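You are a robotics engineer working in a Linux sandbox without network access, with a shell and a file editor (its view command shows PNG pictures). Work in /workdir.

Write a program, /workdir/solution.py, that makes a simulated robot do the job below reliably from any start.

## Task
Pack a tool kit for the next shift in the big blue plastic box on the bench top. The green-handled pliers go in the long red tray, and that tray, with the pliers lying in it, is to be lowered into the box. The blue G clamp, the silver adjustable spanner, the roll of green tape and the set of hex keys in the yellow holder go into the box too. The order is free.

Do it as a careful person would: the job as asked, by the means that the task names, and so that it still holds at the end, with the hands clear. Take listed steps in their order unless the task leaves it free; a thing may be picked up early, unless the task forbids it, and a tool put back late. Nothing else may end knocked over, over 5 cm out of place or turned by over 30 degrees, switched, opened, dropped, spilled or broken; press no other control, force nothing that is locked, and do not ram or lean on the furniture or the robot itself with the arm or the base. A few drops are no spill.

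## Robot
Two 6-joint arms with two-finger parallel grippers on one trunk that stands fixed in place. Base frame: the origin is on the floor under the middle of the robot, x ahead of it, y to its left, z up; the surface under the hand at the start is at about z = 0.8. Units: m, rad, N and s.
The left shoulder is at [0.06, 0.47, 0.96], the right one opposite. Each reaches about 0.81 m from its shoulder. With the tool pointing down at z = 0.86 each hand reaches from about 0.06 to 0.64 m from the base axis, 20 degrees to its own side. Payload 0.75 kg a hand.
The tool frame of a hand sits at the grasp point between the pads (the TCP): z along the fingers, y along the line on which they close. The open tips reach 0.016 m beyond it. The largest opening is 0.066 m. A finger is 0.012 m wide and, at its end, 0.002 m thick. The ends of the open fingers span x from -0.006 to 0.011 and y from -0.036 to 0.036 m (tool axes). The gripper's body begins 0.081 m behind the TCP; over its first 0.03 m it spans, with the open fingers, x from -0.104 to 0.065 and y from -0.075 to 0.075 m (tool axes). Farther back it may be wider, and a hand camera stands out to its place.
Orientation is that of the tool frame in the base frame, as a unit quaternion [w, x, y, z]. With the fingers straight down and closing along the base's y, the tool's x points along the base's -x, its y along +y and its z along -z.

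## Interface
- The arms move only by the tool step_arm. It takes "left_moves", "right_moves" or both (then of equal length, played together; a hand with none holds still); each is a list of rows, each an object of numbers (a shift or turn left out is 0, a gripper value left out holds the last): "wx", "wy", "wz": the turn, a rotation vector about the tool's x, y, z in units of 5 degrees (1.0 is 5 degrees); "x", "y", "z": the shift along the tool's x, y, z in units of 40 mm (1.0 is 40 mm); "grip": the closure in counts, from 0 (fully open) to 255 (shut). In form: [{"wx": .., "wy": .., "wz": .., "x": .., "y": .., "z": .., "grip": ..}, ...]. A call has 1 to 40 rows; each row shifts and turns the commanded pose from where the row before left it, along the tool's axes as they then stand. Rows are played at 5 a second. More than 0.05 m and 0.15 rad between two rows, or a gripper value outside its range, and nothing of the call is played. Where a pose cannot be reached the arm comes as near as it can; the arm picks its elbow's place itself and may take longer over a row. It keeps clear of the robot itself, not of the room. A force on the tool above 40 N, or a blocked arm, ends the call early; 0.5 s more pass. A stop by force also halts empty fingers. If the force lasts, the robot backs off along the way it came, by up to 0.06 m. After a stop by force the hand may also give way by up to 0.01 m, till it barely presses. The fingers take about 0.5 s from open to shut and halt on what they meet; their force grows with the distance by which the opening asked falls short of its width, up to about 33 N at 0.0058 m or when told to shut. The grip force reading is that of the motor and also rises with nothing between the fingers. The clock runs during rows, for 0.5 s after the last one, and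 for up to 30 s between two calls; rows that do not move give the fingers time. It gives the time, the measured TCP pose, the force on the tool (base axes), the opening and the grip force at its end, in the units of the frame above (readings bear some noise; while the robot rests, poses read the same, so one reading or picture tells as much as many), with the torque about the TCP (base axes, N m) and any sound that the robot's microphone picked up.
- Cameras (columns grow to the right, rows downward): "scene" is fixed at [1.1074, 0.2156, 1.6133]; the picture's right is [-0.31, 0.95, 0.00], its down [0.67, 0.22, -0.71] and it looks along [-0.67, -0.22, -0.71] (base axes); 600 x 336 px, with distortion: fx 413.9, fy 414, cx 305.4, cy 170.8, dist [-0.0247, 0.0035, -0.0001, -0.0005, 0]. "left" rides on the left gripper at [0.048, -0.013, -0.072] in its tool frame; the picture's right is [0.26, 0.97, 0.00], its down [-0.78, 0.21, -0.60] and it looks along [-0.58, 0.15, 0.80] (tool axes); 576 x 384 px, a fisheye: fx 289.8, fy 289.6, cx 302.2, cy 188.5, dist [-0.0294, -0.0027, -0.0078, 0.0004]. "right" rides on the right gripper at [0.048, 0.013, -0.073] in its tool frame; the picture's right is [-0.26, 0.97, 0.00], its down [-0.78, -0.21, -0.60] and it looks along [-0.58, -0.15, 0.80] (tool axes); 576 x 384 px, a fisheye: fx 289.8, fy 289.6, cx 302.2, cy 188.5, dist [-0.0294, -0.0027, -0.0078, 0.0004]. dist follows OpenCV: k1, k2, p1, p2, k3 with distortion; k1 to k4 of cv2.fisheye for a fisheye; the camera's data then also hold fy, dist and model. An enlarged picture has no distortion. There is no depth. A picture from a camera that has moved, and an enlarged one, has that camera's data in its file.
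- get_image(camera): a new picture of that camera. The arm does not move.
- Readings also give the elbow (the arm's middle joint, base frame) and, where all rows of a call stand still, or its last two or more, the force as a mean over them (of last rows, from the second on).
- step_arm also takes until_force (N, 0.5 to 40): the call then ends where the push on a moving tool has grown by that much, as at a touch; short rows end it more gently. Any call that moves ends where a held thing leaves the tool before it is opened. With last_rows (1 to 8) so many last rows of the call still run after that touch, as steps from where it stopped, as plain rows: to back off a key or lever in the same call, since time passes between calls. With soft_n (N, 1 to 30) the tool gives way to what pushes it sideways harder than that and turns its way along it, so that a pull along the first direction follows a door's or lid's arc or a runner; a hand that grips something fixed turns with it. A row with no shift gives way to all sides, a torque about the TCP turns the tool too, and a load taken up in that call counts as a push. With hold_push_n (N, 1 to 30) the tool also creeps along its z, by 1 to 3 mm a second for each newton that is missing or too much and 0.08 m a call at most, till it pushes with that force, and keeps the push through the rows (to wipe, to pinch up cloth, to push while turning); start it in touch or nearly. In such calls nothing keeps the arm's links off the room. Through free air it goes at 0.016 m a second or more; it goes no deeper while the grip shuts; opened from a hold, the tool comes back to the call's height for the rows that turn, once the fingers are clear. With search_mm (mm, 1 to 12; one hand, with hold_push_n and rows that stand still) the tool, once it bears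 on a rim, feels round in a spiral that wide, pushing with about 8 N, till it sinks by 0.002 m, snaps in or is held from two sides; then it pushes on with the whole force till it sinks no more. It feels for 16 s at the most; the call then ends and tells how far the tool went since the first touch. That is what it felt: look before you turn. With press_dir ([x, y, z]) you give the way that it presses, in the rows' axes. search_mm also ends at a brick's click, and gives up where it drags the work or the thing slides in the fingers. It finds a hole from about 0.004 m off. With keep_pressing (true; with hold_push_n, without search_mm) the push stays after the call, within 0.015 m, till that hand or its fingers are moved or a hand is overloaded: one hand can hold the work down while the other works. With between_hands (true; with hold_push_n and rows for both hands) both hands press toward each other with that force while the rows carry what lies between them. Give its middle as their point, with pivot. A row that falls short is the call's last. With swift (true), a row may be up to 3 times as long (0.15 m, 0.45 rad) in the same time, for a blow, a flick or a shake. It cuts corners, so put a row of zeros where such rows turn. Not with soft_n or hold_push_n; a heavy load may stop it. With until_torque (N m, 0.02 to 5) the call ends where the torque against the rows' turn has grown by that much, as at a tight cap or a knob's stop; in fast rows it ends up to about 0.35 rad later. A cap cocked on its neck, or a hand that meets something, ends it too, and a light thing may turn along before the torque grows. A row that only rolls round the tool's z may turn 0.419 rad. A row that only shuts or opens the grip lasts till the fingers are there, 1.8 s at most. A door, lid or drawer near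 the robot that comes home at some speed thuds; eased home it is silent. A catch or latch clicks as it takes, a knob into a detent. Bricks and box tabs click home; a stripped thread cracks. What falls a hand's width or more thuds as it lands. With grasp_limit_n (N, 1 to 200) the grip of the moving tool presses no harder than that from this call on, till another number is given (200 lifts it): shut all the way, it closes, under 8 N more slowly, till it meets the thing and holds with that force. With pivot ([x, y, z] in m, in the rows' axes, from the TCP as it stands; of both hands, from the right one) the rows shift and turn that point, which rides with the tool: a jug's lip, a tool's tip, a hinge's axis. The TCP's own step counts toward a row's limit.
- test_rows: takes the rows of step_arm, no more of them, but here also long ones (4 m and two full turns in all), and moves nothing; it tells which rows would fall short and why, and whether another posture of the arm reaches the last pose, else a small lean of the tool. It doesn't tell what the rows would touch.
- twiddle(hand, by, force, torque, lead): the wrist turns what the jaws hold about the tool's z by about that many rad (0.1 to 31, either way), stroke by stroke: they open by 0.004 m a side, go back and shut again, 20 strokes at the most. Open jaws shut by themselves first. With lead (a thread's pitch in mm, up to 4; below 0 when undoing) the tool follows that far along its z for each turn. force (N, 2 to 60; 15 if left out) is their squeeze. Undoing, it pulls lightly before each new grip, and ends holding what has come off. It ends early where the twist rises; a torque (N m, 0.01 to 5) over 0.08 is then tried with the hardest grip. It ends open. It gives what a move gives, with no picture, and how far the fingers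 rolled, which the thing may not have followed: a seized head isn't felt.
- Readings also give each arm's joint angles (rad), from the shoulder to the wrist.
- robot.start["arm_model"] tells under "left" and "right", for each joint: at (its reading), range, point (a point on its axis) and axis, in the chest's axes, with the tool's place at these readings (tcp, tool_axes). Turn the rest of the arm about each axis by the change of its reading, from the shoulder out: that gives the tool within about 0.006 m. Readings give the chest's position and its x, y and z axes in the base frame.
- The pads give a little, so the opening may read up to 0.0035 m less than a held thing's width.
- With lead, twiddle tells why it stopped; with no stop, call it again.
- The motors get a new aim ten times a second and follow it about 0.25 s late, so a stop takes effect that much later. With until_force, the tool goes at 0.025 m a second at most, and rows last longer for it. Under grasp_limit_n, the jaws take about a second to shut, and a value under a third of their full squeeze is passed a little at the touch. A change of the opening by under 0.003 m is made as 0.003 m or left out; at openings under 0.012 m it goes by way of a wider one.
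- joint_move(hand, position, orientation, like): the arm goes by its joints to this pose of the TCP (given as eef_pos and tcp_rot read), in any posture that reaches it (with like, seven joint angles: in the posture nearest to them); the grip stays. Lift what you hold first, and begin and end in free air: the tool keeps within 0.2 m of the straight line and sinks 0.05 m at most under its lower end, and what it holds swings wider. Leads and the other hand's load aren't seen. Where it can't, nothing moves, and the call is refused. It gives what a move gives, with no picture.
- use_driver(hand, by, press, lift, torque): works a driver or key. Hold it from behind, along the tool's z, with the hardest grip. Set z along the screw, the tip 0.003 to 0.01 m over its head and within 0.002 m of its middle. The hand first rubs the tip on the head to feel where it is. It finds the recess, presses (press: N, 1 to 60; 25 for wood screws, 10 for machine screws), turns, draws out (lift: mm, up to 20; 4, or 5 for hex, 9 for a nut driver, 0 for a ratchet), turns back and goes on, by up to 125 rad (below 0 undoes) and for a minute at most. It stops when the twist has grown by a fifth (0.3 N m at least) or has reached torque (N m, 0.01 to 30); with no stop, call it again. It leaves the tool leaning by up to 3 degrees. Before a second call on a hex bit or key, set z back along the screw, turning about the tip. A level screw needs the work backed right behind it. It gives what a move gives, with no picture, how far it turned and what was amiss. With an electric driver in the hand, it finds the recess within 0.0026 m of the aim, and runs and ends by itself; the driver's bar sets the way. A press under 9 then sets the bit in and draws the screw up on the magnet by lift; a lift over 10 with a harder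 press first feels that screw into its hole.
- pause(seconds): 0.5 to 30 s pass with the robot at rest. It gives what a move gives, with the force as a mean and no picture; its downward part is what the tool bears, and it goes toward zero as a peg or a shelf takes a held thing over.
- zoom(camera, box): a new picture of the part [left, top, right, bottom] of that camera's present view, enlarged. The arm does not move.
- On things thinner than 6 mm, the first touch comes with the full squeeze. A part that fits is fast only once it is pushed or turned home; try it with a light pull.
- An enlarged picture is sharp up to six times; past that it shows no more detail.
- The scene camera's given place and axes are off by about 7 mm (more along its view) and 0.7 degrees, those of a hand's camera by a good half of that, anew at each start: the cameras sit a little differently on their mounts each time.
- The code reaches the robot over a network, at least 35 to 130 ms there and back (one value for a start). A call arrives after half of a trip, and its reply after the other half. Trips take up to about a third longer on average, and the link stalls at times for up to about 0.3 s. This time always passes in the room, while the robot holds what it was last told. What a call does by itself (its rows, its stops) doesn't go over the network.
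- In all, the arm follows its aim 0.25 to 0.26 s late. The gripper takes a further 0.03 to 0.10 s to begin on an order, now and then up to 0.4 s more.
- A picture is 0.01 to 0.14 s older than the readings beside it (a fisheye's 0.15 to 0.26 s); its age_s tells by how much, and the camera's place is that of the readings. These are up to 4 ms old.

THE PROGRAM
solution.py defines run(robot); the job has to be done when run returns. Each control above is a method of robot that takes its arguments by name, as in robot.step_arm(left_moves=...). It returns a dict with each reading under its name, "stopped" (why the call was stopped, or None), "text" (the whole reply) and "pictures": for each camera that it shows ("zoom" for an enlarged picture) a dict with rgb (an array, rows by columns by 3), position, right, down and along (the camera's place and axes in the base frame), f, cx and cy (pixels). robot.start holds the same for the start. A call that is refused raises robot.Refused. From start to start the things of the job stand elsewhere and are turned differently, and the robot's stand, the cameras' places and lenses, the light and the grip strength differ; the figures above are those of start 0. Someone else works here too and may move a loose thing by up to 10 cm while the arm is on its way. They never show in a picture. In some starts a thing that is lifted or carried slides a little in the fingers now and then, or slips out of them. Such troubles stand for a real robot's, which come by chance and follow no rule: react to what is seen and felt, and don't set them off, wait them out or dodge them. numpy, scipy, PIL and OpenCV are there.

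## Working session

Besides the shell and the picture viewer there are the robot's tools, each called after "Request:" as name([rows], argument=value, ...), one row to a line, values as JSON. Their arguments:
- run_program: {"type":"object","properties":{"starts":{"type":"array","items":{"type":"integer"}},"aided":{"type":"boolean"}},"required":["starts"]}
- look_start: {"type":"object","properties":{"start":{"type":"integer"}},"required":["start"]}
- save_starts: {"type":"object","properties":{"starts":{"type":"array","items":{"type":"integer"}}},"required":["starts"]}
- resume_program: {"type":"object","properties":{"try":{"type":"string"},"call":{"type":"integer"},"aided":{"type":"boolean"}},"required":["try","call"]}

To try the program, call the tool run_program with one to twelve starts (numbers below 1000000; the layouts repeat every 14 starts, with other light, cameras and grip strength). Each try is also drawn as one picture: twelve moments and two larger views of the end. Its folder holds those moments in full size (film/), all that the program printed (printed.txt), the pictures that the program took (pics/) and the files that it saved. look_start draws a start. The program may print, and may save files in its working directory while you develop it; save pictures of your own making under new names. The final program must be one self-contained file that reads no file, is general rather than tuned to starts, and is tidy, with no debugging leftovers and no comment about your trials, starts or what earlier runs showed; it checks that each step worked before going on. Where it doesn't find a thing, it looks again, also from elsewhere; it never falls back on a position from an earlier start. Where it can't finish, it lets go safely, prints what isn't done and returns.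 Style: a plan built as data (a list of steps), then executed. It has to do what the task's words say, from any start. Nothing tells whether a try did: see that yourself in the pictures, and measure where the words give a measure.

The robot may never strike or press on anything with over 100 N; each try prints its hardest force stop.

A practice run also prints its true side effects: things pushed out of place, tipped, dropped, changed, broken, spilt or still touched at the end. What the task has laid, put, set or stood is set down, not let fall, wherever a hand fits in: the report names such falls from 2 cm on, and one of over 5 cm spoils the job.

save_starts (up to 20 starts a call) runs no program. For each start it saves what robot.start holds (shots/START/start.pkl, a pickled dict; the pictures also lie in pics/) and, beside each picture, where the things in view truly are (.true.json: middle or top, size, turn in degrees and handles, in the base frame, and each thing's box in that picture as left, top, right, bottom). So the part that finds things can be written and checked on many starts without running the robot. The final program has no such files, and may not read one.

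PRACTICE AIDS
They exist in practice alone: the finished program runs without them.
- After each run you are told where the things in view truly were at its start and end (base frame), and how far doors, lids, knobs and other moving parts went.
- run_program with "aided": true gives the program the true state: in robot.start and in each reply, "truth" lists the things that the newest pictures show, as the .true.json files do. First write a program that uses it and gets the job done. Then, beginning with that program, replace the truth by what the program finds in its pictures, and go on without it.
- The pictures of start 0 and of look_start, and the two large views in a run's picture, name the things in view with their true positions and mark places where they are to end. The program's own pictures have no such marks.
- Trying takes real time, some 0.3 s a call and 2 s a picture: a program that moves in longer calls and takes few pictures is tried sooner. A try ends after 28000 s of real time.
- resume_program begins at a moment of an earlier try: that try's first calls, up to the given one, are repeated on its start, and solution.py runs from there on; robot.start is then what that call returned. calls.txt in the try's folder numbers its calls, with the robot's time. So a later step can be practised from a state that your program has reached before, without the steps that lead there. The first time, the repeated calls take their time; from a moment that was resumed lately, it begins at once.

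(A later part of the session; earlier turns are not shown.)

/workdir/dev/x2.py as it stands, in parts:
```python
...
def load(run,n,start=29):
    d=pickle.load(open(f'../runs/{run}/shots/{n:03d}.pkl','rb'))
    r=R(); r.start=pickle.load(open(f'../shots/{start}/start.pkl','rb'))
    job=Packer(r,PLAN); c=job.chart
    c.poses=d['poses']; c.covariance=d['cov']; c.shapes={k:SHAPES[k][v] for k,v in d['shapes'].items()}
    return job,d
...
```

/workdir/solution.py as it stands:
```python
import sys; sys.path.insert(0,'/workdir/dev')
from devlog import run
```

View /workdir/runs/031_start66/film.png

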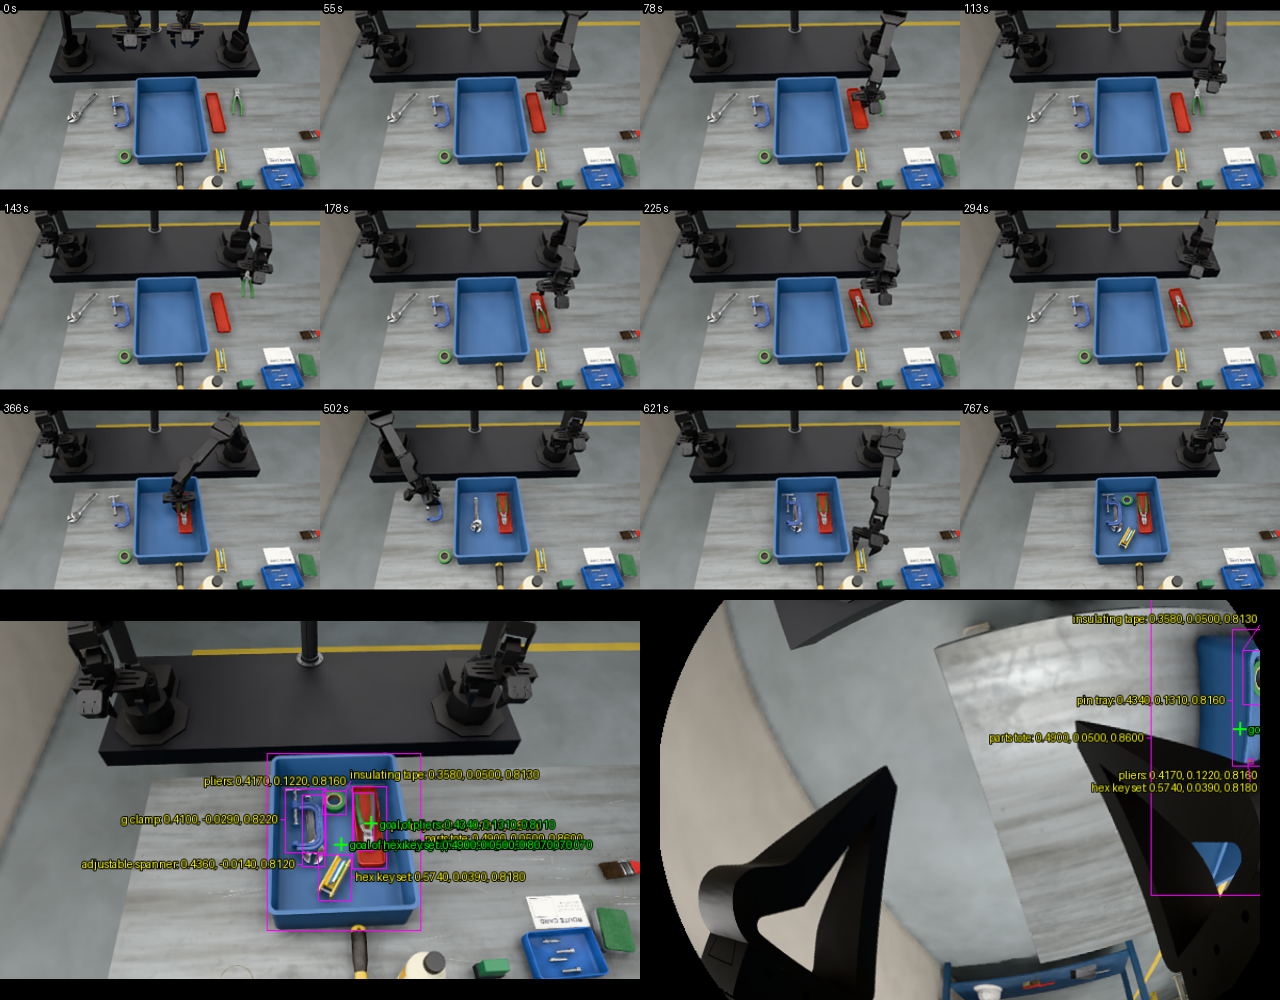

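```bash
cd /workdir/dev; cat sm.sh tr.sh lg.sh; sh sm.sh 031_start66 | cut -c1-200 | head -80
```

```text
# sm.sh RUN [from to]
awk -v a=${2:-0} -v b=${3:-99999} '{t=substr($0,2,6)+0} t>=a&&t<=b' /workdir/runs/$1/log.txt | sed "s/'hardest press[^']*',\? \?//" | grep -v "TEXT \[\]" | grep "FLOOR\|PICK\|held\|TROUBLE\|STOP\|REVIEW\|ASIDE\|END\|TEXT\|Error\|grip 255" | sed 's/armerr.*//; s/stopped in //; s/the force on the tool //; s/world.*|/w/; s/(the readings.*//; s/; the commanded.*//; s/  */ /g' | cut -c1-125
for r in "$@"; do echo "== $r"; grep "TROUBLE\|STOP\|ASIDE\|END\|Error" /workdir/runs/$r/log.txt | grep -v "guard" | sed 's/armerr.*//; s/stopped in //; s/the force on the tool //' | cut -c1-170; done
# lg.sh RUN from to [pattern to drop]
awk -v a=$2 -v b=$3 '{t=substr($0,2,6)+0} t>=a&&t<=b' /workdir/runs/$1/log.txt | grep -v "hardest press.*N.\]$\|stops so far\|${4:-track\|seek}" | sed 's/stopped in //; s/the force on the tool //; s/(the readings.*measured one//; s/ (right hand)//; s/ (left hand)//' | cut -c1-175
[ 43.7] ASIDE tray (434.8 322.1 800.3 | -0.0 -0.1 yaw 1.0)
[ 43.7] PICK tray left cost 0.00 hand (3.0 31.0 19.0 | 0.0 0.0 yaw 0.0) 
[ 72.0] FLOOR dz -4.5 b -4.9
[ 75.5] #37 l2 F [ 5 -1 -1] w 2.0 grip 255 gf 33.2
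[ 78.7] v16 held 1.00/0.13 in hand (-2.1 -30.3 -20.9 | 2.8 0.6 yaw -0.1) w 2.4 -0.3 yaw 1.2)
[ 97.2] PICK pliers left cost 0.00 hand (7.0 0.0 19.0 | 0.0 0.0 yaw 180.0) 
[ 132.8] FLOOR dz -1.0 b -13.4
[ 136.8] #89 l2 F [-9 2 3] w 47.2 grip 255 gf 33.5
[ 140.0] v22 held 0.93/0.87 in hand (5.9 -0.0 -20.9 | -0.5 -1.4 yaw -179.8) w -0.7 -1.9 yaw 167.6)
[ 144.0] v23 held 0.93/0.87 in hand (5.9 -0.0 -20.8 | -0.8 -1.6 yaw -179.8) w -1.1 -2.1 yaw 167.6)
[ 147.9] v25 held 0.92/0.87 in hand (5.6 -0.0 -21.1 | -0.4 -1.3 yaw -179.7) w -0.9 -12.4 yaw -179.2)
[ 159.0] v26 held 0.93/0.87 in hand (6.0 -0.2 -20.7 | 0.3 -2.2 yaw -179.6) w 0.3 -12.7 yaw -179.3)
[ 163.0] v27 held 0.93/0.87 in hand (6.1 -0.0 -21.0 | 0.1 -2.2 yaw -179.6) w -0.0 -12.9 yaw -179.3)
[ 169.8] v28 held 0.93/0.87 in hand (5.6 -0.2 -19.4 | -0.2 -1.7 yaw -179.5) w -0.3 -12.7 yaw -179.4)
[ 181.3] PICK tray left cost 2.81 hand (-25.4 31.0 19.1 | 0.0 12.0 yaw 0.0) 
[ 215.6] FLOOR dz -3.2 b -4.8
[ 219.1] #152 l2 F [-2 0 5] w 2.0 grip 255 gf 33.1
[ 222.5] v34 held 1.00/0.13 in hand (29.9 -30.0 -17.5 | 3.2 -11.8 yaw 0.3) w 3.3 0.1 yaw 0.7)
[ 224.9] TEXT ['row 6 (left hand): the held thing left the tool
[ 224.9] TROUBLE the tray slipped out of the fingers
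[ 230.7] PICK tray left cost 3.82 hand (-12.9 -31.0 19.0 | 0.0 0.0 yaw 0.0) 
[ 268.7] FLOOR dz -3.3 b -6.4
[ 273.4] #188 l2 F [-13 8 1] w 2.0 grip 255 gf 32.9
[ 275.6] TEXT ['row 7 (left hand): the held thing left the tool
[ 275.6] TROUBLE the tray slipped out of the fingers
[ 282.8] PICK tray left cost 2.75 hand (-12.1 31.0 19.1 | 0.0 8.0 yaw 0.0) 
[ 321.0] FLOOR dz -3.6 b -4.3
[ 323.3] #220 l2 F [ 6 -2 -4] w 2.0 grip 255 gf 33.3
[ 326.6] v43 held 1.00/0.14 in hand (16.0 -29.9 -21.1 | 3.8 -8.1 yaw 0.2) w 3.3 -0.3 yaw 5.9)
[ 330.4] v44 held 1.00/0.13 in hand (16.0 -30.0 -21.0 | 3.8 -8.1 yaw 0.1) w 3.3 -0.4 yaw 6.0)
[ 343.1] v46 held 1.00/0.13 in hand (15.3 -29.6 -22.7 | 4.1 -4.0 yaw 0.2) w 3.3 4.4 yaw -179.7)
[ 354.9] v47 held 1.00/0.13 in hand (15.3 -29.8 -22.5 | 4.0 -4.1 yaw 0.2) w 3.4 4.3 yaw 179.8)
[ 360.4] v48 held 1.00/0.13 in hand (15.7 -29.8 -21.8 | 4.1 -6.6 yaw -0.0) w 4.0 1.8 yaw -180.0)
[ 379.4] PICK spanner right cost 1.20 hand (3.0 1.0 18.9 | 0.0 -28.0 yaw 0.0) 
[ 429.9] FLOOR dz 0.3 b -6.2
[ 433.4] #298 r2 F [ 8 6 -3] w 22.0 grip 255 gf 32.9
[ 436.7] v54 held 0.86/0.55 in hand (-5.3 -1.3 -20.8 | 0.9 30.1 yaw -1.8) w 1.9 2.1 yaw -34.3)
[ 440.7] v55 held 0.87/0.54 in hand (-5.9 -1.2 -18.5 | 0.1 30.7 yaw -2.2) w 1.2 2.8 yaw -34.7)
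[ 448.4] v57 held 0.83/0.56 in hand (-5.2 -2.5 -20.1 | -2.7 30.6 yaw -1.4) w -2.5 2.9 yaw 0.1)
[ 459.6] v58 held 0.94/0.52 in hand (-7.7 -1.6 -19.0 | 0.7 28.0 yaw -1.0) w 1.5 0.0 yaw 1.0)
[ 465.2] v59 held 0.90/0.47 in hand (-10.7 0.0 -15.1 | 1.1 28.5 yaw -0.8) w 1.6 0.4 yaw 0.1)
[ 478.1] ASIDE clamp (407.8 -253.7 800.3 | -0.2 0.3 yaw 10.5)
[ 478.1] PICK clamp right cost 3.59 hand (-36.0 -0.9 16.7 | 0.0 20.0 yaw -90.0) 
[ 503.2] TROUBLE the clamp did not show where expected
[ 513.9] PICK clamp right cost 0.25 hand (12.8 37.3 20.7 | 7.7 -20.1 yaw 1.4) 
[ 550.4] FLOOR dz 1.2 b -6.9
[ 552.7] #385 r2 F [-1 -2 0] w 21.1 grip 255 gf 32.7
[ 556.0] v69 held 0.93/0.64 in hand (-17.4 -39.8 -8.1 | -8.7 19.4 yaw 0.6) w -1.8 -0.5 yaw 13.5)
[ 560.0] v70 held 0.95/0.64 in hand (-17.4 -39.9 -8.2 | -8.7 19.5 yaw 0.6) w -1.3 -0.9 yaw 13.7)
[ 566.1] v72 held 0.77/0.64 in hand (-17.4 -39.9 -8.3 | -8.4 19.5 yaw 0.8) w 0.0 -1.8 yaw 0.1)
[ 577.2] v73 held 0.77/0.65 in hand (-17.4 -39.6 -8.1 | -8.9 19.4 yaw 0.6) w -0.5 -1.4 yaw -0.4)
[ 584.1] v74 held 0.75/0.65 in hand (-18.9 -39.4 -9.5 | -5.1 21.2 yaw 0.7) w 3.7 -0.3 yaw 1.3)
[ 603.4] PICK hex keys left cost 5.84 hand (-25.4 2.3 22.6 | -7.1 -32.1 yaw -12.3) 
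[ 629.9] FLOOR dz -0.9 b -3.7
[ 633.9] #440 l2 F [ 4 -2 -3] w 36.1 grip 255 gf 32.6
[ 637.1] v80 held 0.74/0.71 in hand (10.0 1.8 -34.2 | 4.7 30.9 yaw 1.5) w -3.4 -1.5 yaw -14.7)
[ 641.4] v81 held 0.95/0.70 in hand (9.9 2.1 -34.1 | 5.1 32.0 yaw 1.8) w -3.2 -0.8 yaw -14.6)
[ 647.0] v83 held 0.97/0.71 in hand (9.6 2.1 -34.1 | 5.2 31.4 yaw 1.7) w -2.7 -1.5 yaw -29.5)
[ 657.7] v84 held 0.95/0.69 in hand (9.9 1.9 -34.0 | 4.9 32.1 yaw 1.6) w -3.4 -0.3 yaw -30.3)
[ 663.5] v85 held 0.98/0.70 in hand (9.8 1.9 -34.1 | 4.5 30.3 yaw 1.7) w -4.0 -1.5 yaw -29.9)
[ 681.5] PICK tape right cost 3.12 hand (-5.0 -25.7 20.7 | 6.8 -38.1 yaw 2.8) 
[ 710.1] FLOOR dz -2.0 b -3.3
[ 713.6] #497 r2 F [ 1 1 -1] w 16.0 grip 255 gf 33.2
[ 716.8] v91 held 1.00/0.49 in hand (-13.5 21.7 -19.5 | -1.0 35.6 yaw 3.4) w 3.5 -4.4 yaw 7.9)
[ 720.6] v92 held 1.00/0.49 in hand (-13.4 21.7 -19.5 | -0.9 35.2 yaw 3.6) w 3.4 -4.8 yaw 8.0)
[ 729.8] v94 held 0.92/0.46 in hand (-10.4 22.7 -19.2 | 0.2 28.9 yaw -0.5) w -1.1 -9.4 yaw 117.6)
[ 742.2] v95 held 0.91/0.47 in hand (-10.1 22.5 -19.9 | -3.6 27.5 yaw -6.2) w -0.1 -10.9 yaw 114.8)
[ 750.5] v96 held 0.60/0.36 in hand (-10.1 22.5 -19.9 | -3.6 27.5 yaw -6.2) w -0.5 -9.9 yaw 120.6)
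[ 761.2] REVIEW
[ 766.6] END cpu 120 calls 529 views 99
```

```bash
cd /workdir/dev; cat p1.py p2.py p3.py > main.py; cp main.py ../solution.py; cp p1.py p1.bak; cp p2.py p2.bak; cp p3.py p3.bak; awk 'length>120{print FILENAME": "FNR": "length}' p1.py p2.py p3.py; python -m pyflakes main.py 2>&1 | head
```

```text
p1.py: 307: 121
p2.py: 340: 122
p3.py: 137: 122
p3.py: 236: 123
p3.py: 305: 124
python3.13: No module named pyflakes
```

Request:
run_program(starts=[100,101,103])

```text
start 100: the program ran to its end; ended at 571 s after 404 calls; force stops 0; side effects: none; picture: runs/032_start100/film.png
truly, at the start (base frame, m): pliers middle [0.349, 0.45, 0.808], turned 26.0 degrees; pin tray middle [0.456, 0.314, 0.812], turned 7.0 degrees; parts tote middle [0.48, 0.0, 0.86], turned -90.0 degrees; g clamp middle [0.453, -0.276, 0.813], turned -24.0 degrees; adjustable spanner middle [0.402, -0.443, 0.808], turned -26.0 degrees; insulating tape middle [0.622, -0.382, 0.809], turned -172.0 degrees; hex key set middle [0.664, 0.295, 0.814], turned 106.0 degrees
truly, at the end (base frame, m): pliers middle [0.406, 0.09, 0.816], turned 0.0 degrees; pin tray middle [0.421, 0.098, 0.816], turned -1.0 degrees; parts tote middle [0.48, 0.0, 0.86], turned -90.0 degrees; g clamp middle [0.398, -0.082, 0.817], turned -1.0 degrees; adjustable spanner middle [0.54, -0.038, 0.812], turned 79.0 degrees; insulating tape middle [0.359, 0.001, 0.813], turned -79.0 degrees; hex key set middle [0.456, 0.013, 0.818], turned 150.0 degrees
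The kit is packed.

start 101: the program ran to its end; ended at 573 s after 366 calls; force stops 0; side effects: none; picture: runs/032_start101/film.png
truly, at the start (base frame, m): pliers middle [0.453, 0.511, 0.808], turned -101.0 degrees; pin tray middle [0.419, 0.267, 0.812], turned 175.0 degrees; parts tote middle [0.439, 0.011, 0.86], turned -83.0 degrees; g clamp middle [0.476, -0.253, 0.813], turned 174.0 degrees; adjustable spanner middle [0.482, -0.469, 0.808], turned -8.0 degrees; insulating tape middle [0.684, -0.221, 0.809], turned -117.0 degrees; hex key set middle [0.695, 0.325, 0.814], turned -23.0 degrees
truly, at the end (base frame, m): pliers middle [0.431, 0.101, 0.816], turned 8.0 degrees; pin tray middle [0.442, 0.11, 0.816], turned 7.0 degrees; parts tote middle [0.439, 0.011, 0.86], turned -83.0 degrees; g clamp middle [0.328, -0.026, 0.817], turned -83.0 degrees; adjustable spanner middle [0.497, -0.058, 0.812], turned 172.0 degrees; insulating tape middle [0.425, 0.023, 0.813], turned -71.0 degrees; hex key set middle [0.535, 0.025, 0.818], turned -8.0 degrees
The kit is packed.

start 103: the program ran to its end; ended at 699 s after 465 calls; force stops 0; side effects: none; picture: runs/032_start103/film.png
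truly, at the start (base frame, m): pliers middle [0.443, 0.501, 0.808], turned -109.0 degrees; pin tray middle [0.377, 0.279, 0.812], turned -10.0 degrees; parts tote middle [0.44, 0.028, 0.86], turned -90.0 degrees; g clamp middle [0.33, -0.222, 0.813], turned 6.0 degrees; adjustable spanner middle [0.372, -0.429, 0.808], turned -20.0 degrees; insulating tape middle [0.637, -0.207, 0.809], turned -144.0 degrees; hex key set middle [0.584, 0.317, 0.814], turned -167.0 degrees
truly, at the end (base frame, m): pliers middle [0.372, 0.119, 0.816], turned 1.0 degrees; pin tray middle [0.383, 0.127, 0.816], turned -180.0 degrees; parts tote middle [0.44, 0.028, 0.86], turned -90.0 degrees; g clamp middle [0.36, -0.055, 0.817], turned -14.0 degrees; adjustable spanner middle [0.367, 0.042, 0.812], turned 14.0 degrees; insulating tape middle [0.489, -0.006, 0.813], turned -165.0 degrees; hex key set middle [0.535, 0.041, 0.818], turned 151.0 degrees
truly, parts that move: emergency stop slides from 0 (shut) to 8 (open) mm: -0 at the start, -0 to -0 on the way, -0 at the end
The kit is packed.
```

View /workdir/runs/031_start57/film.png

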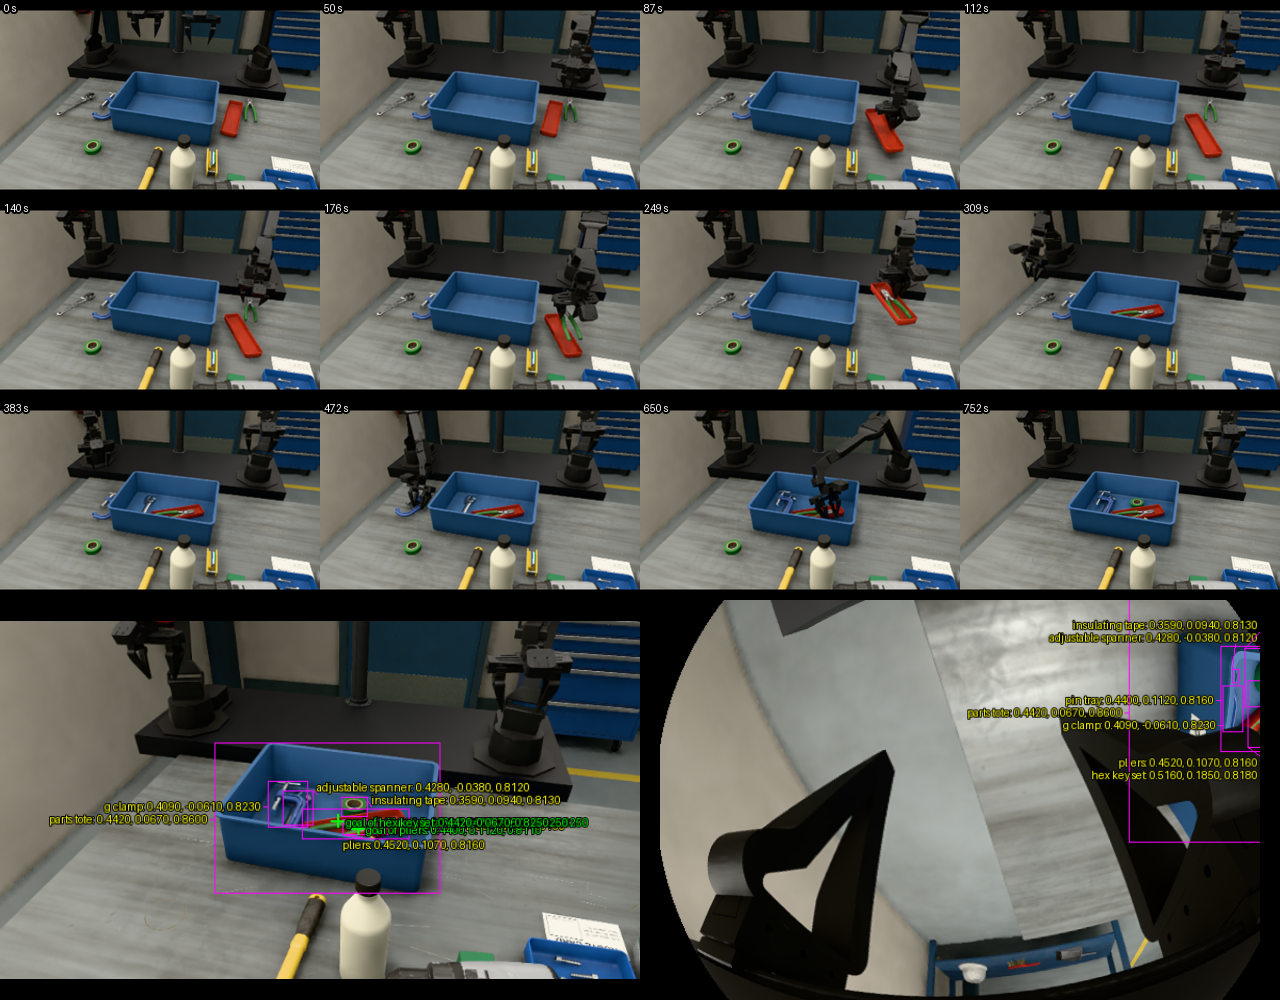

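```bash
cd /workdir/dev; sh sm.sh 031_start57 | grep "PICK\|ASIDE\|TROU\|STOP" | cut -c1-150; sh sm.sh 031_start60 | grep "PICK\|ASIDE\|TROU\|STOP" | cut -c1-150; cat devlog.py
```

```text
[ 45.1] ASIDE tray (500.0 386.3 800.3 | 0.0 0.1 yaw -158.3)
[ 45.1] PICK tray left cost 0.35 hand (-11.3 -31.0 20.0 | 0.0 -8.0 yaw 180.0) 
[ 101.8] PICK pliers left cost 0.00 hand (7.0 0.0 19.0 | 0.0 0.0 yaw 180.0) 
[ 201.4] PICK tray left cost 2.08 hand (20.6 -31.0 20.0 | 0.0 -8.0 yaw 180.0) 
[ 293.2] PICK spanner right cost 0.52 hand (8.1 1.0 18.9 | 0.0 -24.0 yaw 180.0) 
[ 381.0] ASIDE clamp (448.5 -285.8 800.5 | -0.2 0.2 yaw -20.5)
[ 381.0] PICK clamp right cost 3.68 hand (-36.0 3.9 18.9 | 0.0 -24.0 yaw 90.0) 
[ 441.7] PICK clamp right cost 1.43 hand (10.2 37.3 20.5 | 7.1 -32.1 yaw 2.3) 
[ 526.5] ASIDE hex keys (701.8 317.1 800.1 | 0.1 -0.1 yaw 3.0)
[ 526.5] PICK hex keys left cost 18.55 hand (33.3 3.3 24.7 | -13.6 -38.4 yaw -5.5) 
[ 582.1] PICK hex keys left cost 6.30 hand (-3.8 1.7 22.6 | -7.1 -32.1 yaw -2.3) 
[ 663.5] PICK tape right cost 4.60 hand (6.6 -23.9 19.1 | 0.0 -44.0 yaw 30.0) 
[ 45.4] PICK pliers left cost 0.00 hand (7.0 0.0 19.0 | 0.0 0.0 yaw 180.0) 
[ 132.2] TROUBLE the pliers did not stay in the tray
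[ 138.8] PICK tray left cost 2.90 hand (-16.0 31.0 19.1 | 0.0 12.0 yaw 0.0) 
[ 233.1] PICK spanner right cost 0.25 hand (4.7 1.0 18.8 | 0.0 -20.0 yaw 0.0) 
[ 336.7] ASIDE clamp (348.1 -255.6 800.2 | -0.4 0.2 yaw -22.4)
[ 336.7] PICK clamp right cost 3.63 hand (-36.0 3.9 18.9 | 0.0 -24.0 yaw 90.0) 
[ 407.7] PICK clamp right cost 1.89 hand (10.2 37.3 20.5 | 7.1 -32.1 yaw 2.3) 
[ 502.4] PICK hex keys left cost 3.20 hand (-3.8 1.7 22.6 | -7.1 -32.1 yaw -2.3) 
[ 586.4] PICK tape right cost 6.35 hand (-17.1 -19.8 20.7 | 6.8 -38.1 yaw -27.2) 
"""Development harness: logs what main.py does, with overlays, and compares with the truth when aided."""
import sys,time,os,pickle,traceback
import numpy as np, cv2
import main as M
from numpy.linalg import inv,norm
np.set_printoptions(suppress=True,linewidth=200,precision=1)
NAMES={'parts tote':'box','pin tray':'tray','pliers':'pliers','g clamp':'clamp','adjustable spanner':'spanner','insulating tape':'tape','hex key set':'hex keys','oil bottle':'bottle'}
S=dict(n=0,truth={},t=0,views=[],job=None,calls=0)
F=None
def log(*a):
    print(f"[{S['t']:6.1f}]",*a,file=F,flush=True)
def p6(T):
    yaw=M.yaw_of(T); lean=M.untwist(M.frame(M.turn([0,0,-yaw])@T[:3,:3]))[3:5]
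    return '(%.1f %.1f %.1f | %.1f %.1f yaw %.1f)'%(*(T[:3,3]*1000),*np.degrees(lean),np.degrees(yaw))
def wrap(obj,name,after=None,before=None):
    f=getattr(obj,name)
    def g(*a,**k):
        if before: before(*a,**k)
        r=f(*a,**k)
        if after: after(r,*a,**k)
        return r
    setattr(obj,name,g)
def flush():
    for v in S['views']:
        cv2.imwrite(f'ov/{v.number:03d}.jpg',v.draw,[cv2.IMWRITE_JPEG_QUALITY,88])
    S['views']=S['views'][-6:]
def draw(view,colour,contour,m,label,col):
    if not hasattr(view,'draw'): return
    eye=inv(m.pose)[:3,3]; pts,ways=contour(eye,max(.003,5*norm(eye)/view.f))
    uv=view.pixels(M.apply(m.pose,pts))
    for u in uv:
        if np.isfinite(u).all() and abs(u).max()<2000: cv2.circle(view.draw,(int(round(u[0])),int(round(u[1]))),1,col,-1)
    c=np.clip(np.median(uv,0),[0,12],[480,370]); cv2.putText(view.draw,label,(int(c[0]),int(c[1])),0,.4,col,1)
def install(robot):
    global F
    F=open('log.txt','w'); os.makedirs('ov',exist_ok=True); os.makedirs('shots',exist_ok=True)
    def truth(r):
        for t in r.get('truth') or []:
            if t['name'] in NAMES: S['truth'][NAMES[t['name']]]=t
    truth(robot.start)
    def view_init(r,v,pic,*a,**k):
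        v.number=S['n']; S['n']+=1; v.draw=np.ascontiguousarray(pic['rgb'][...,::-1]); S['views'].append(v)
        cv2.putText(v.draw,str(v.number),(4,16),0,.6,(0,255,255),2)
    wrap(M.View,'__init__',view_init)
    def called(r,link,control,**k):
        S['t']=r.get('t',S['t']); truth(r); S['calls']+=1
        if control=='step_arm':
            for side in M.SIDES:
                rows=k.get(side+'_moves')
                if rows:
                    o={a:b for a,b in k.items() if 'moves' not in a}
                    S['line']=f"   #{S['calls']} {side[0]}{len(rows)} F {np.array(r[side+'_contact_force']).round().astype(int)} w {r[side+'_width']*1000:.1f}"+(' STOP '+r['stopped'].replace('the force on the tool changed by as much as was asked; the commanded pose now lies on the row','').replace("'s line, as far along as the tool got",'guard') if r['stopped'] else '')
                    if 'grip' in rows[0]: log(S['line'],'grip %.0f'%rows[0]['grip'],'gf %.1f'%r[side+'_gripper_force'])
            extra=[l for l in r['text'].split('\n') if l and not l.startswith(('t:','left_','right_','chest','left joints','right joints'))]
            extra=[l for l in extra if 'as was asked' not in l and 'stops so far' not in l and 'passed its limit' not in l and 'hardest press' not in l]
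            if extra: log('   TEXT',extra)
    wrap(M.Link,'call',called)
    def moved(r,arm,goal,*a,**k):
        poses=[goal]
        d=M.untwist(inv(poses[-1])@arm.pose)
        log(S['line'],f"-> {p6(poses[-1])} miss {(arm.pose[:3,3]-poses[-1][:3,3])*1000} {np.degrees(norm(d[3:])):.1f} L{1000*norm(arm.span(arm.reading)):.0f} b{arm.burden(-1):.1f}/{arm.burden(1):.1f}"+(f" D{100*arm.duty(arm.reading,M.WEIGHTS[arm.load.hold.name]):.0f}" if arm.load else ''))
    wrap(M.Arm,'move',moved)
    fit=M.fit
    def fit2(view,colour,contour,*a,**k):
        m=fit(view,colour,contour,*a,**k); S['last']=(view,colour,contour,m); return m
    M.fit=fit2
    def err(chart,name):
        t=S['truth'].get(name)
        if not t: return ''
        P=chart.poses[name]; c=P[:3,3]+(P[:3,1]*-.0075 if name=='pliers' else 0); per=chart.shapes[name].period
        return 'err %s yaw %.1f'%((c-[*t['centre'][:2],t['foot_top_z'][0]])*1000,np.degrees(M.wrap(M.yaw_of(P)-np.radians(t['yaw']),per)) if per else 0)
    def tracked(r,chart,shot,name):
        m=r[0]
        if m.in_view>.1:
            draw(*S['last'][:3],m,f'{name} {m.support:.2f}',(0,255,0) if r[1] else (0,0,255))
            log(f"  v{shot.view.number} {shot.sensor} track {name} {m.support:.2f}/{m.in_view:.2f} {'ok' if r[1] else 'FAIL'} {p6(chart.poses[name])} {err(chart,name)}")
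    wrap(M.Map,'track',tracked)
    def sought(r,chart,shot,name,area):
        log(f"  v{shot.view.number} {shot.sensor} seek {name}",[f'{m.support:.2f}/{m.in_view:.2f}@{((chart.camera(shot)@m.pose)[:2,3]*1000).round()}' for s,m in r[:3]])
        for s,m in r[:1]: draw(shot.view,s.colour,s.contour,m,f'{name}? {m.score:.2f}',(255,0,255))
    wrap(M.Map,'seek',sought)
    wrap(M.Map,'adopt',lambda r,chart,shot,name,*a:log(f"  v{shot.view.number} adopt {name} {p6(chart.poses[name])} {err(chart,name)}"))
    def shot_done(r,job,*a,**k):
        if r is None: return
        v=r.view; e=cv2.Canny((v.blind*255).astype(np.uint8),50,100)>0; v.draw[e]=(255,255,0)
        loads={a.side:(a.load.hold.name,a.load.pose,M.SHAPES[a.load.hold.name].index(a.load.hold.shape),a.read('width')) for a in job.arms if a.load}
        pickle.dump(dict(pic=v.picture,white=v.white,blind=np.packbits(v.blind>0),sensor=r.sensor,anchor=r.anchor,mount=r.mount,poses=job.chart.poses,cov=job.chart.covariance,shapes={n:M.SHAPES[n].index(s) for n,s in job.chart.shapes.items()},loads=loads,truth=dict(S['truth']),widths={a.side:a.read('width') for a in job.arms}),open(f'shots/{v.number:03d}.pkl','wb'))
        flush()
    wrap(M.Scout,'hand_shot',shot_done); wrap(M.Scout,'scene_shot',shot_done)
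    def loaded(m,job,arm,view):
        draw(*S['last'][:3],m,f'held {m.support:.2f}',(0,255,255))
        log(f"  v{view.number} held {m.support:.2f}/{m.in_view:.2f} in hand {p6(inv(arm.load.pose))} world {p6(arm.pose@inv(arm.load.pose))}")
    wrap(M.Scout,'measure_load',loaded)
    wrap(M.Packer,'grasp',before=lambda job,h:log(f"PICK {h.name} {h.arm.side} cost {h.cost:.2f} hand {p6(h.pose)} armerr {np.degrees(M.untwist(job.chart.poses[h.arm.side])[3:])} {job.chart.poses[h.arm.side][:3,3]*1000}"))
    wrap(M.Arm,'feel_floor',lambda r,arm,pose:log('  FLOOR dz %.1f b %.1f'%(1000*(arm.chart.poses[arm.side][2,3]-S['z']),arm.burden(-1))),before=lambda arm,pose:S.update(z=arm.chart.poses[arm.side][2,3]))
    wrap(M.Packer,'lay',before=lambda job,*a:log("LAY"))
    wrap(M.Packer,'choose',lambda r,job,step,holds,later:log("CHOSE",step.thing,holds.index(r[0]),p6(r[1]),'L %.0f'%(1000*norm(r[0].arm.span(r[0].arm.as_read(M.shift(z=.14)@job.chart.poses[step.holder]@r[1]@r[0].pose))))))
    wrap(M,'place_aside',lambda r,chart,holds:log('ASIDE',holds[0].name,r and p6(r[1])))
    wrap(M.Packer,'review',before=lambda job:log("REVIEW"))
    wrap(M.Scout,'find',before=lambda job,n:log("FIND",n,'cpu %.0f'%time.process_time()))
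    wrap(M.Trouble,'__init__',before=lambda t,*a:log("TROUBLE",*a))
def run(robot):
    install(robot)
    try: M.run(robot)
    except Exception:
        traceback.print_exc(); log(traceback.format_exc())
    flush(); log('END cpu %.0f calls %d views %d'%(time.process_time(),S['calls'],S['n']))
```

```bash
cd /workdir/dev; sh lg.sh 031_start60 105 140 "zzz" | cut -c1-170
```

```text
[ 106.1]    #61 l3 F [20 -6 -4] w 47.2 -> (469.6 308.1 893.6 | -0.4 11.4 yaw 3.7) miss [-0.8  0.8 -0.7] 0.4 L490 b13.8/1.4 D75
[ 107.5]    #62 l3 F [-8  2 -7] w 47.2 -> (469.6 308.1 893.6 | -0.4 11.4 yaw 3.7) miss [-0.4  0.3  0. ] 0.2 L490 b8.6/-3.7 D75
[ 108.8]    #63 l3 F [ 3 -1  5] w 47.2 -> (469.5 308.2 884.9 | -0.5 11.4 yaw 3.7) miss [ 1.8 -0.5  0.7] 0.2 L490 b2.4/-10.0 D75
[ 110.1]    #64 l3 F [0 0 2] w 47.2 -> (469.6 308.1 876.1 | -0.4 11.4 yaw 3.7) miss [-0.5  1.2 -0.8] 0.2 L486 b2.3/-10.1 D75
[ 111.2]   v21 held 0.94/0.90 in hand (6.3 0.2 -21.5 | -0.8 -0.9 yaw -179.0) world (470.8 309.5 852.7 | -0.5 -12.6 yaw -175.3)
[ 111.2]   v21 left track tray 1.00/0.23 ok (459.4 307.3 800.4 | 0.0 -0.1 yaw 4.6) err [ 1.4 -1.7  0.4] yaw 0.6
[ 111.2]   v21 left track hex keys 0.99/0.71 ok (685.4 312.9 799.9 | -0.1 -0.1 yaw 27.1) err [ 1.4 -2.1 -0.1] yaw -0.9
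[ 113.0]    #67 l3 F [ 6 -1 -3] w 47.2 -> (470.8 307.8 875.1 | -0.4 11.4 yaw 3.5) miss [-0.9 -0.5 -0.6] 0.3 L486 b7.6/-4.8 D75
[ 114.5]    #68 l4 F [3 0 4] w 47.2 -> (470.5 307.6 862.9 | -0.2 11.5 yaw 3.6) miss [-1.8  0.4 -0.5] 0.4 L481 b2.2/-10.2 D75
[ 115.9]    #69 l4 F [-9  3  1] w 47.2 -> (470.8 307.8 851.3 | -0.3 11.4 yaw 3.5) miss [ 0.4 -0.3 -0.3] 0.3 L482 b2.4/-10.0 D75
[ 117.4]    #70 l4 F [ 6 -2  5] w 47.2 -> (470.8 307.8 839.7 | -0.4 11.4 yaw 3.5) miss [ 0.1 -0.1  0.4] 0.2 L480 b1.0/-11.4 D75
[ 118.5]   v22 held 0.94/0.89 in hand (5.4 0.2 -19.9 | -0.7 -0.3 yaw -179.0) world (472.2 308.0 819.2 | -0.6 -11.9 yaw -175.5)
[ 120.2]    #73 l2 F [ 2 -1  5] w 51.1 grip 57 gf 0.1
[ 122.5]    #74 l8 F [  0   1 -12] w 51.1 -> (470.9 307.9 879.8 | -0.3 11.6 yaw 3.6) miss [ 0.8 -0.6 -1. ] 0.4 L487 b15.0/2.7
[ 123.7]   v23 left track tray 0.27/0.68 FAIL (459.4 307.0 800.4 | 0.0 -0.1 yaw 4.4) err [-3.6 18.  -0.6] yaw 1.4
[ 123.7]   v23 left seek tray ['0.68/0.62@[516. 283.]', '0.68/0.62@[517. 283.]', '0.68/0.63@[517. 283.]']
[ 123.7]   v23 left track pliers 0.37/0.82 FAIL (472.3 307.7 803.4 | 0.0 0.0 yaw -175.3) err [-1.3 19.1  5.4] yaw 4.7
[ 123.7]   v23 left seek pliers ['0.84/0.55@[477. 282.]', '0.76/0.57@[477. 280.]', '0.67/0.64@[476. 276.]']
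[ 123.7]   v23 adopt pliers (476.5 281.9 803.5 | -0.0 0.1 yaw 177.3) err [ 3.9 -6.6  5.5] yaw -2.7
[ 123.7]   v23 left track hex keys 0.89/0.82 ok (685.3 312.9 799.8 | -0.1 -0.1 yaw 27.1) err [ 1.3 -2.1 -0.2] yaw -0.9
[ 130.9]    #77 l9 F [ 0  0 -8] w 51.1 -> (473.7 306.6 978.0 | -0.0 11.2 yaw 3.6) miss [-1.2  0.1  2. ] 0.4 L520 b11.7/-0.7
[ 132.2]    #78 l2 F [ 4 -2 -5] w 65.9 grip 0 gf 0.0
[ 132.2] TROUBLE the pliers did not stay in the tray
[ 132.2] FIND tray cpu 49
[ 134.3]    #79 l7 F [15 -6  4] w 65.9 -> (404.3 329.4 993.0 | 0.0 0.0 yaw -22.2) miss [-1.2  0.4 -0.1] 0.4 L432 b12.0/-1.4
[ 135.4]   v24 left track box 1.00/0.37 ok (504.3 48.1 800.3 | 0.0 -0.0 yaw 89.8) err [-0.7 -1.9  0.3] yaw -0.2
[ 135.4]   v24 left track tray 1.00/1.00 ok (461.6 298.7 800.3 | 0.1 -0.2 yaw 14.2) err [-6.4 11.7  0.3] yaw -2.8
[ 135.4]   v24 left track pliers 0.28/0.93 FAIL (477.7 281.7 803.6 | -0.0 0.1 yaw 177.5) err [ 2.1 -8.8  1.6] yaw -17.5
[ 135.4]   v24 left seek pliers ['0.97/1.00@[473. 301.]']
[ 135.4]   v24 adopt pliers (473.2 301.0 803.2 | -0.0 -0.1 yaw -167.5) err [-4.4 10.3  1.2] yaw -2.5
[ 135.4]   v24 left track hex keys 1.00/1.00 ok (685.1 313.1 799.8 | -0.1 -0.1 yaw 27.1) err [ 1.1 -1.9 -0.2] yaw -0.9
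[ 135.4] FIND tray cpu 50
[ 137.6]    #82 l3 F [-12   6  -3] w 65.9 -> (411.2 316.4 993.0 | 0.0 0.0 yaw -23.6) miss [-0.1  1.  -1.1] 0.2 L442 b0.6/-12.7
[ 138.8]   v25 left track box 0.99/0.39 ok (504.2 48.2 800.3 | 0.0 -0.0 yaw 89.8) err [-0.8 -1.8  0.3] yaw -0.2
[ 138.8]   v25 left track tray 1.00/0.93 ok (467.6 286.7 800.4 | 0.0 -0.2 yaw 16.6) err [-0.4 -0.3  0.4] yaw -0.4
[ 138.8]   v25 left track pliers 0.95/1.00 ok (476.9 290.6 803.3 | 0.1 -0.1 yaw -165.4) err [-1.  -0.1  1.3] yaw -0.4
[ 138.8]   v25 left track hex keys 1.00/1.00 ok (685.0 313.2 799.9 | -0.1 -0.0 yaw 27.2) err [ 1.  -1.8 -0.1] yaw -0.8
[ 138.8] CHOSE tray 2 (84.0 48.0 5.0 | 0.0 0.0 yaw 90.0) L 554
[ 138.8] PICK tray left cost 2.90 hand (-16.0 31.0 19.1 | 0.0 12.0 yaw 0.0) armerr [ 3.2 -0.6  0.8] [0.9 1.4 0.5]
```

```bash
cd /workdir/dev; sh lg.sh 031_start60 440 502 | cut -c1-170; cat pl.sh; cat mc.py
```

```text
[ 441.0]    #288 r3 F [0 2 6] w 45.7 -> (375.0 -223.0 837.2 | 4.5 -32.3 yaw -20.5) miss [-0.1 -0.2 -0.1] 0.4 L342 b-0.9/-14.6
[ 442.2]    #289 r3 F [0 2 7] w 45.7 -> (374.9 -223.1 830.5 | 4.5 -32.3 yaw -20.5) miss [ 0.3 -0.1 -0.3] 0.6 L342 b-0.9/-14.7
[ 443.5]    #290 r3 F [0 1 6] w 45.7 -> (374.9 -223.1 823.7 | 4.5 -32.2 yaw -20.4) miss [-0.2 -0.1 -0.4] 0.4 L341 b-0.9/-14.6
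[ 444.7]    #291 r2 F [0 0 3] w 31.7 grip 133 gf 0.0
[ 446.0]    #292 r3 F [1 1 5] w 31.7 -> (375.4 -223.2 819.9 | 4.5 -32.2 yaw -20.4) miss [-0.1  0.1 -0.4] 0.2 L341 b-1.3/-15.0
[ 447.5]    #293 r3 F [-2  5 14] w 32.4 -> (375.4 -223.2 816.5 | 4.5 -32.2 yaw -20.4) miss [0.2 0.2 2.2] 0.3 L340 b-6.1/-19.9
[ 447.5]   FLOOR dz 0.1 b -6.1
[ 448.8]    #294 r3 F [ 0  2 -7] w 31.7 -> (375.4 -223.2 819.8 | 4.5 -32.2 yaw -20.4) miss [-0.2 -0.3 -0.9] 0.1 L341 b11.0/-2.7
[ 450.0]    #295 r2 F [-1 -1 -1] w 21.2 grip 255 gf 33.3
[ 452.3]    #296 r8 F [  2   0 -17] w 21.2 -> (375.1 -223.4 858.9 | 4.7 -31.9 yaw -21.0) miss [-0.7 -0.5 -1.5] 0.3 L345 b19.8/6.0 D67
[ 453.5]   v57 held 0.91/0.57 in hand (-18.0 -40.3 -6.6 | -8.0 31.0 yaw 1.7) world (350.3 -256.2 839.5 | -3.7 -1.0 yaw -20.6)
[ 456.6]    #299 r11 F [  2   0 -15] w 21.2 -> (374.6 -223.6 978.0 | 5.0 -31.8 yaw -21.1) miss [1.1 2.4 1.1] 0.3 L391 b19.2/5.5 D68
[ 457.8]   v58 held 0.92/0.62 in hand (-19.4 -40.2 -9.2 | -8.0 29.1 yaw 1.8) world (352.1 -253.1 958.8 | -3.8 -2.8 yaw -20.5)
[ 457.8] LAY
[ 457.8] CHOSE clamp 1 (-84.0 84.0 5.0 | 0.0 0.0 yaw -90.0) L 550
[ 462.3]    #302 r17 F [-12 -23 -10] w 21.2 -> (432.1 3.0 979.8 | 7.5 -31.7 yaw -1.3) miss [-1.4 -1.2  4.1] 0.8 L552 b3.3/-8.8 D102
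[ 463.8]   v60 held 0.86/0.61 in hand (-19.5 -40.1 -9.1 | -7.6 29.2 yaw 1.6) world (419.6 -35.4 960.9 | -0.7 -3.5 yaw -0.3)
[ 465.8]    #306 r4 F [2 3 2] w 21.2 -> (430.7 1.4 967.9 | 8.6 -32.5 yaw -0.8) miss [0.4 2.5 4.1] 1.0 L549 b3.8/-8.3 D103
[ 467.5]    #307 r5 F [1 2 2] w 21.2 -> (431.2 1.9 950.0 | 8.4 -32.4 yaw -0.9) miss [1.  0.3 1.5] 0.4 L545 b3.7/-8.4 D103
[ 469.0]    #308 r4 F [ 0 -2  0] w 21.2 -> (431.7 2.4 932.1 | 8.2 -32.2 yaw -1.0) miss [1.2 1.4 0.6] 0.8 L542 b3.3/-8.7 D103
[ 470.4]    #309 r4 F [0 0 0] w 21.2 -> (432.0 2.7 914.2 | 7.9 -32.1 yaw -1.1) miss [1.2 1.2 1.9] 0.8 L539 b3.3/-8.8 D103
[ 471.9]    #310 r4 F [1 4 1] w 21.2 -> (432.2 2.9 896.3 | 7.7 -31.9 yaw -1.2) miss [1.1 1.9 3.7] 0.7 L537 b3.8/-8.2 D103
[ 473.7]    #311 r5 F [2 3 2] w 21.2 -> (432.3 3.0 878.3 | 7.5 -31.7 yaw -1.3) miss [ 0.8  0.3 -1.5] 0.5 L533 b3.9/-8.1 D103
[ 474.8]   v61 held 0.72/0.62 in hand (-17.7 -40.2 -10.0 | -10.2 28.7 yaw 1.8) world (424.0 -34.6 853.4 | -3.1 -3.7 yaw -0.5)
[ 477.5]    #314 r4 F [1 3 2] w 21.2 -> (433.1 2.5 859.9 | 8.0 -31.3 yaw -0.9) miss [2.3 1.4 3.8] 0.4 L532 b3.4/-8.7 D103
[ 479.2]    #315 r5 F [2 3 2] w 21.2 -> (430.7 2.8 843.8 | 7.8 -31.5 yaw -0.8) miss [ 0.8 -0.4  1.4] 0.8 L525 b3.5/-8.6 D103
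[ 480.6]    #316 r4 F [-2 -2  7] w 21.2 -> (430.0 2.9 827.7 | 7.5 -31.8 yaw -0.7) miss [2.  1.8 8.6] 0.9 L525 b-1.2/-13.3 D103
[ 481.8]   v62 held 0.86/0.61 in hand (-21.1 -39.6 -10.2 | -5.3 30.4 yaw 1.4) world (420.9 -32.0 811.1 | 2.2 -2.4 yaw 1.1)
[ 484.2]    #319 r2 F [ -5 -12   0] w 33.1 grip 127 gf 0.1
[ 486.4]    #320 r8 F [ 0  0 -9] w 33.1 -> (432.1 4.8 876.3 | 8.3 -32.5 yaw -0.7) miss [ -1.9  -0.3 -11.8] 1.0 L529 b12.6/0.6
[ 491.2]    #323 r10 F [ 0  0 -9] w 33.1 -> (428.9 4.8 978.0 | 7.7 -32.3 yaw -0.7) miss [-1.5 -1.1 -0.5] 0.0 L555 b12.7/0.6
[ 492.5]    #324 r2 F [11 20  0] w 65.9 grip 0 gf 0.0
[ 492.5] FIND hex keys cpu 81
[ 496.7]    #325 r18 F [9 4 3] w 65.9 -> (280.0 -400.1 1070.0 | 0.0 0.0 yaw 0.0) miss [-1.4 -2.7  2.4] 0.8 L386 b14.3/-1.8
[ 501.2]    #326 l19 F [-17   4  -5] w 65.9 -> (554.0 345.5 993.0 | 0.0 0.0 yaw -14.0) miss [ 0.6 -2.6 -5. ] 0.7 L561 b1.2/-10.9
(python plan2.py 0 1 2 3 4 5 6 > /tmp/a.txt 2>&1 & python plan2.py 7 8 9 10 11 12 13 > /tmp/b.txt 2>&1; wait); cat /tmp/a.txt /tmp/b.txt | sed 's/plie:[^|]*| //; s/ASIDE tray[^|]*| //; s/ g([^)]*)//g; s/ c[0-9.]* / /g'; python -c "
import cv2,numpy as np
cv2.imwrite('t.png',np.vstack([cv2.imread('t0.png'),cv2.imread('t7.png')]))"
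from plan import *
import collections
rng=np.random.default_rng(int(sys.argv[1])); N=int(sys.argv[2]); MOVE=len(sys.argv)>3
bad=collections.Counter(); tot=collections.Counter()
for s in range(int(sys.argv[1])%2,14,2):
    job=setup(s); c=job.chart; base=dict(c.poses); shapes=dict(c.shapes)
    for k in range(N):
        for n in ['tray','spanner','clamp','hex keys','tape']:
            c.poses=dict(base); c.shapes=dict(shapes)
            for other in ['pliers','tray','spanner','clamp','hex keys','tape']:
                if other==n: break
                c.forget(other)
            for side in SIDES: c.poses[side]=twist(np.r_[rng.normal(0,.004,3),rng.normal(0,2.5*DEG,3)])
            note=''
            if MOVE:
                while True:
                    a=rng.uniform(0,7); r=rng.uniform(.04,.1); P=nudge(base[n],flat(r*np.cos(a),r*np.sin(a),rng.uniform(-.5,.5)))
                    rim=apply(P,walk(hull(c.shapes[n].corners)*[1,1,0],.008)[0])
                    if rim[:,0].min()>.25 and all(c.shapes[o].distance(apply(inv(c.poses[o]),rim))>(.015 if o=='box' else .01) for o in c.shapes if o!=n): break
                c.poses[n]=P; note='at %s gap %.0f'%(P[:2,3].round(2),1000*BOX.distance(apply(inv(c.poses['box']),rim)))
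            tot[n]+=1
            try:
                hs=job.holds(n)
                if not hs[0].grip.firm and 0<room_beside(c,n,c.poses[n])<ROOM:
                    r=place_aside(c,hs)
                    if r: c.poses[n]=r[1]; hs=job.holds(n)
                if not hs[0].grip.firm: print(s,n,'makeshift',note)
                P=Places(c,hs)
                if not len(P.costs): raise Trouble('no place')
                if P.costs.min()>25: print(s,n,'cost %.0f'%P.costs.min(),note)
            except Trouble as e:
                bad[n]+=1; print(s,n,e,note)
print(bad,tot)
```

```bash
cd /workdir/runs/031_start60/ov; python -c "
import cv2,numpy as np
ims=[cv2.imread(f'{n:03d}.jpg') for n in (21,22,23,24)]
cv2.imwrite('/workdir/dev/t.png',np.vstack([np.hstack(ims[:2]),np.hstack(ims[2:])]))"; cd /workdir/dev; python - <<'E'
import pickle
for n in (22,23,24):
    d=pickle.load(open(f'/workdir/runs/031_start60/shots/{n:03d}.pkl','rb'))
    for k in ('tray','pliers'): print(n,k,{a:b for a,b in d['truth'][k].items() if a not in ('name','box')})
E
```

```text
22 tray {'centre': [0.459, 0.309, 0.812], 'size': [0.23, 0.065, 0.025], 'yaw': 4.0, 'tilt': 0, 'foot_top_z': [0.8, 0.825]}
22 pliers {'centre': [0.473, 0.318, 0.826], 'size': [0.173, 0.04, 0.016], 'yaw': -176.0, 'tilt': 11, 'foot_top_z': [0.801, 0.851], 'handles': [[0.513, 0.313, 0.818]]}
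23 tray {'centre': [0.463, 0.289, 0.835], 'size': [0.23, 0.065, 0.025], 'yaw': 3.0, 'tilt': 56, 'foot_top_z': [0.801, 0.869]}
23 pliers {'centre': [0.473, 0.296, 0.824], 'size': [0.173, 0.04, 0.016], 'yaw': 180.0, 'tilt': 55, 'foot_top_z': [0.798, 0.85], 'handles': [[0.513, 0.291, 0.833]]}
24 tray {'centre': [0.468, 0.287, 0.812], 'size': [0.23, 0.065, 0.025], 'yaw': 17.0, 'tilt': 0, 'foot_top_z': [0.8, 0.825]}
24 pliers {'centre': [0.476, 0.298, 0.812], 'size': [0.173, 0.04, 0.016], 'yaw': -165.0, 'tilt': 1, 'foot_top_z': [0.802, 0.821], 'handles': [[0.517, 0.301, 0.811]]}
```

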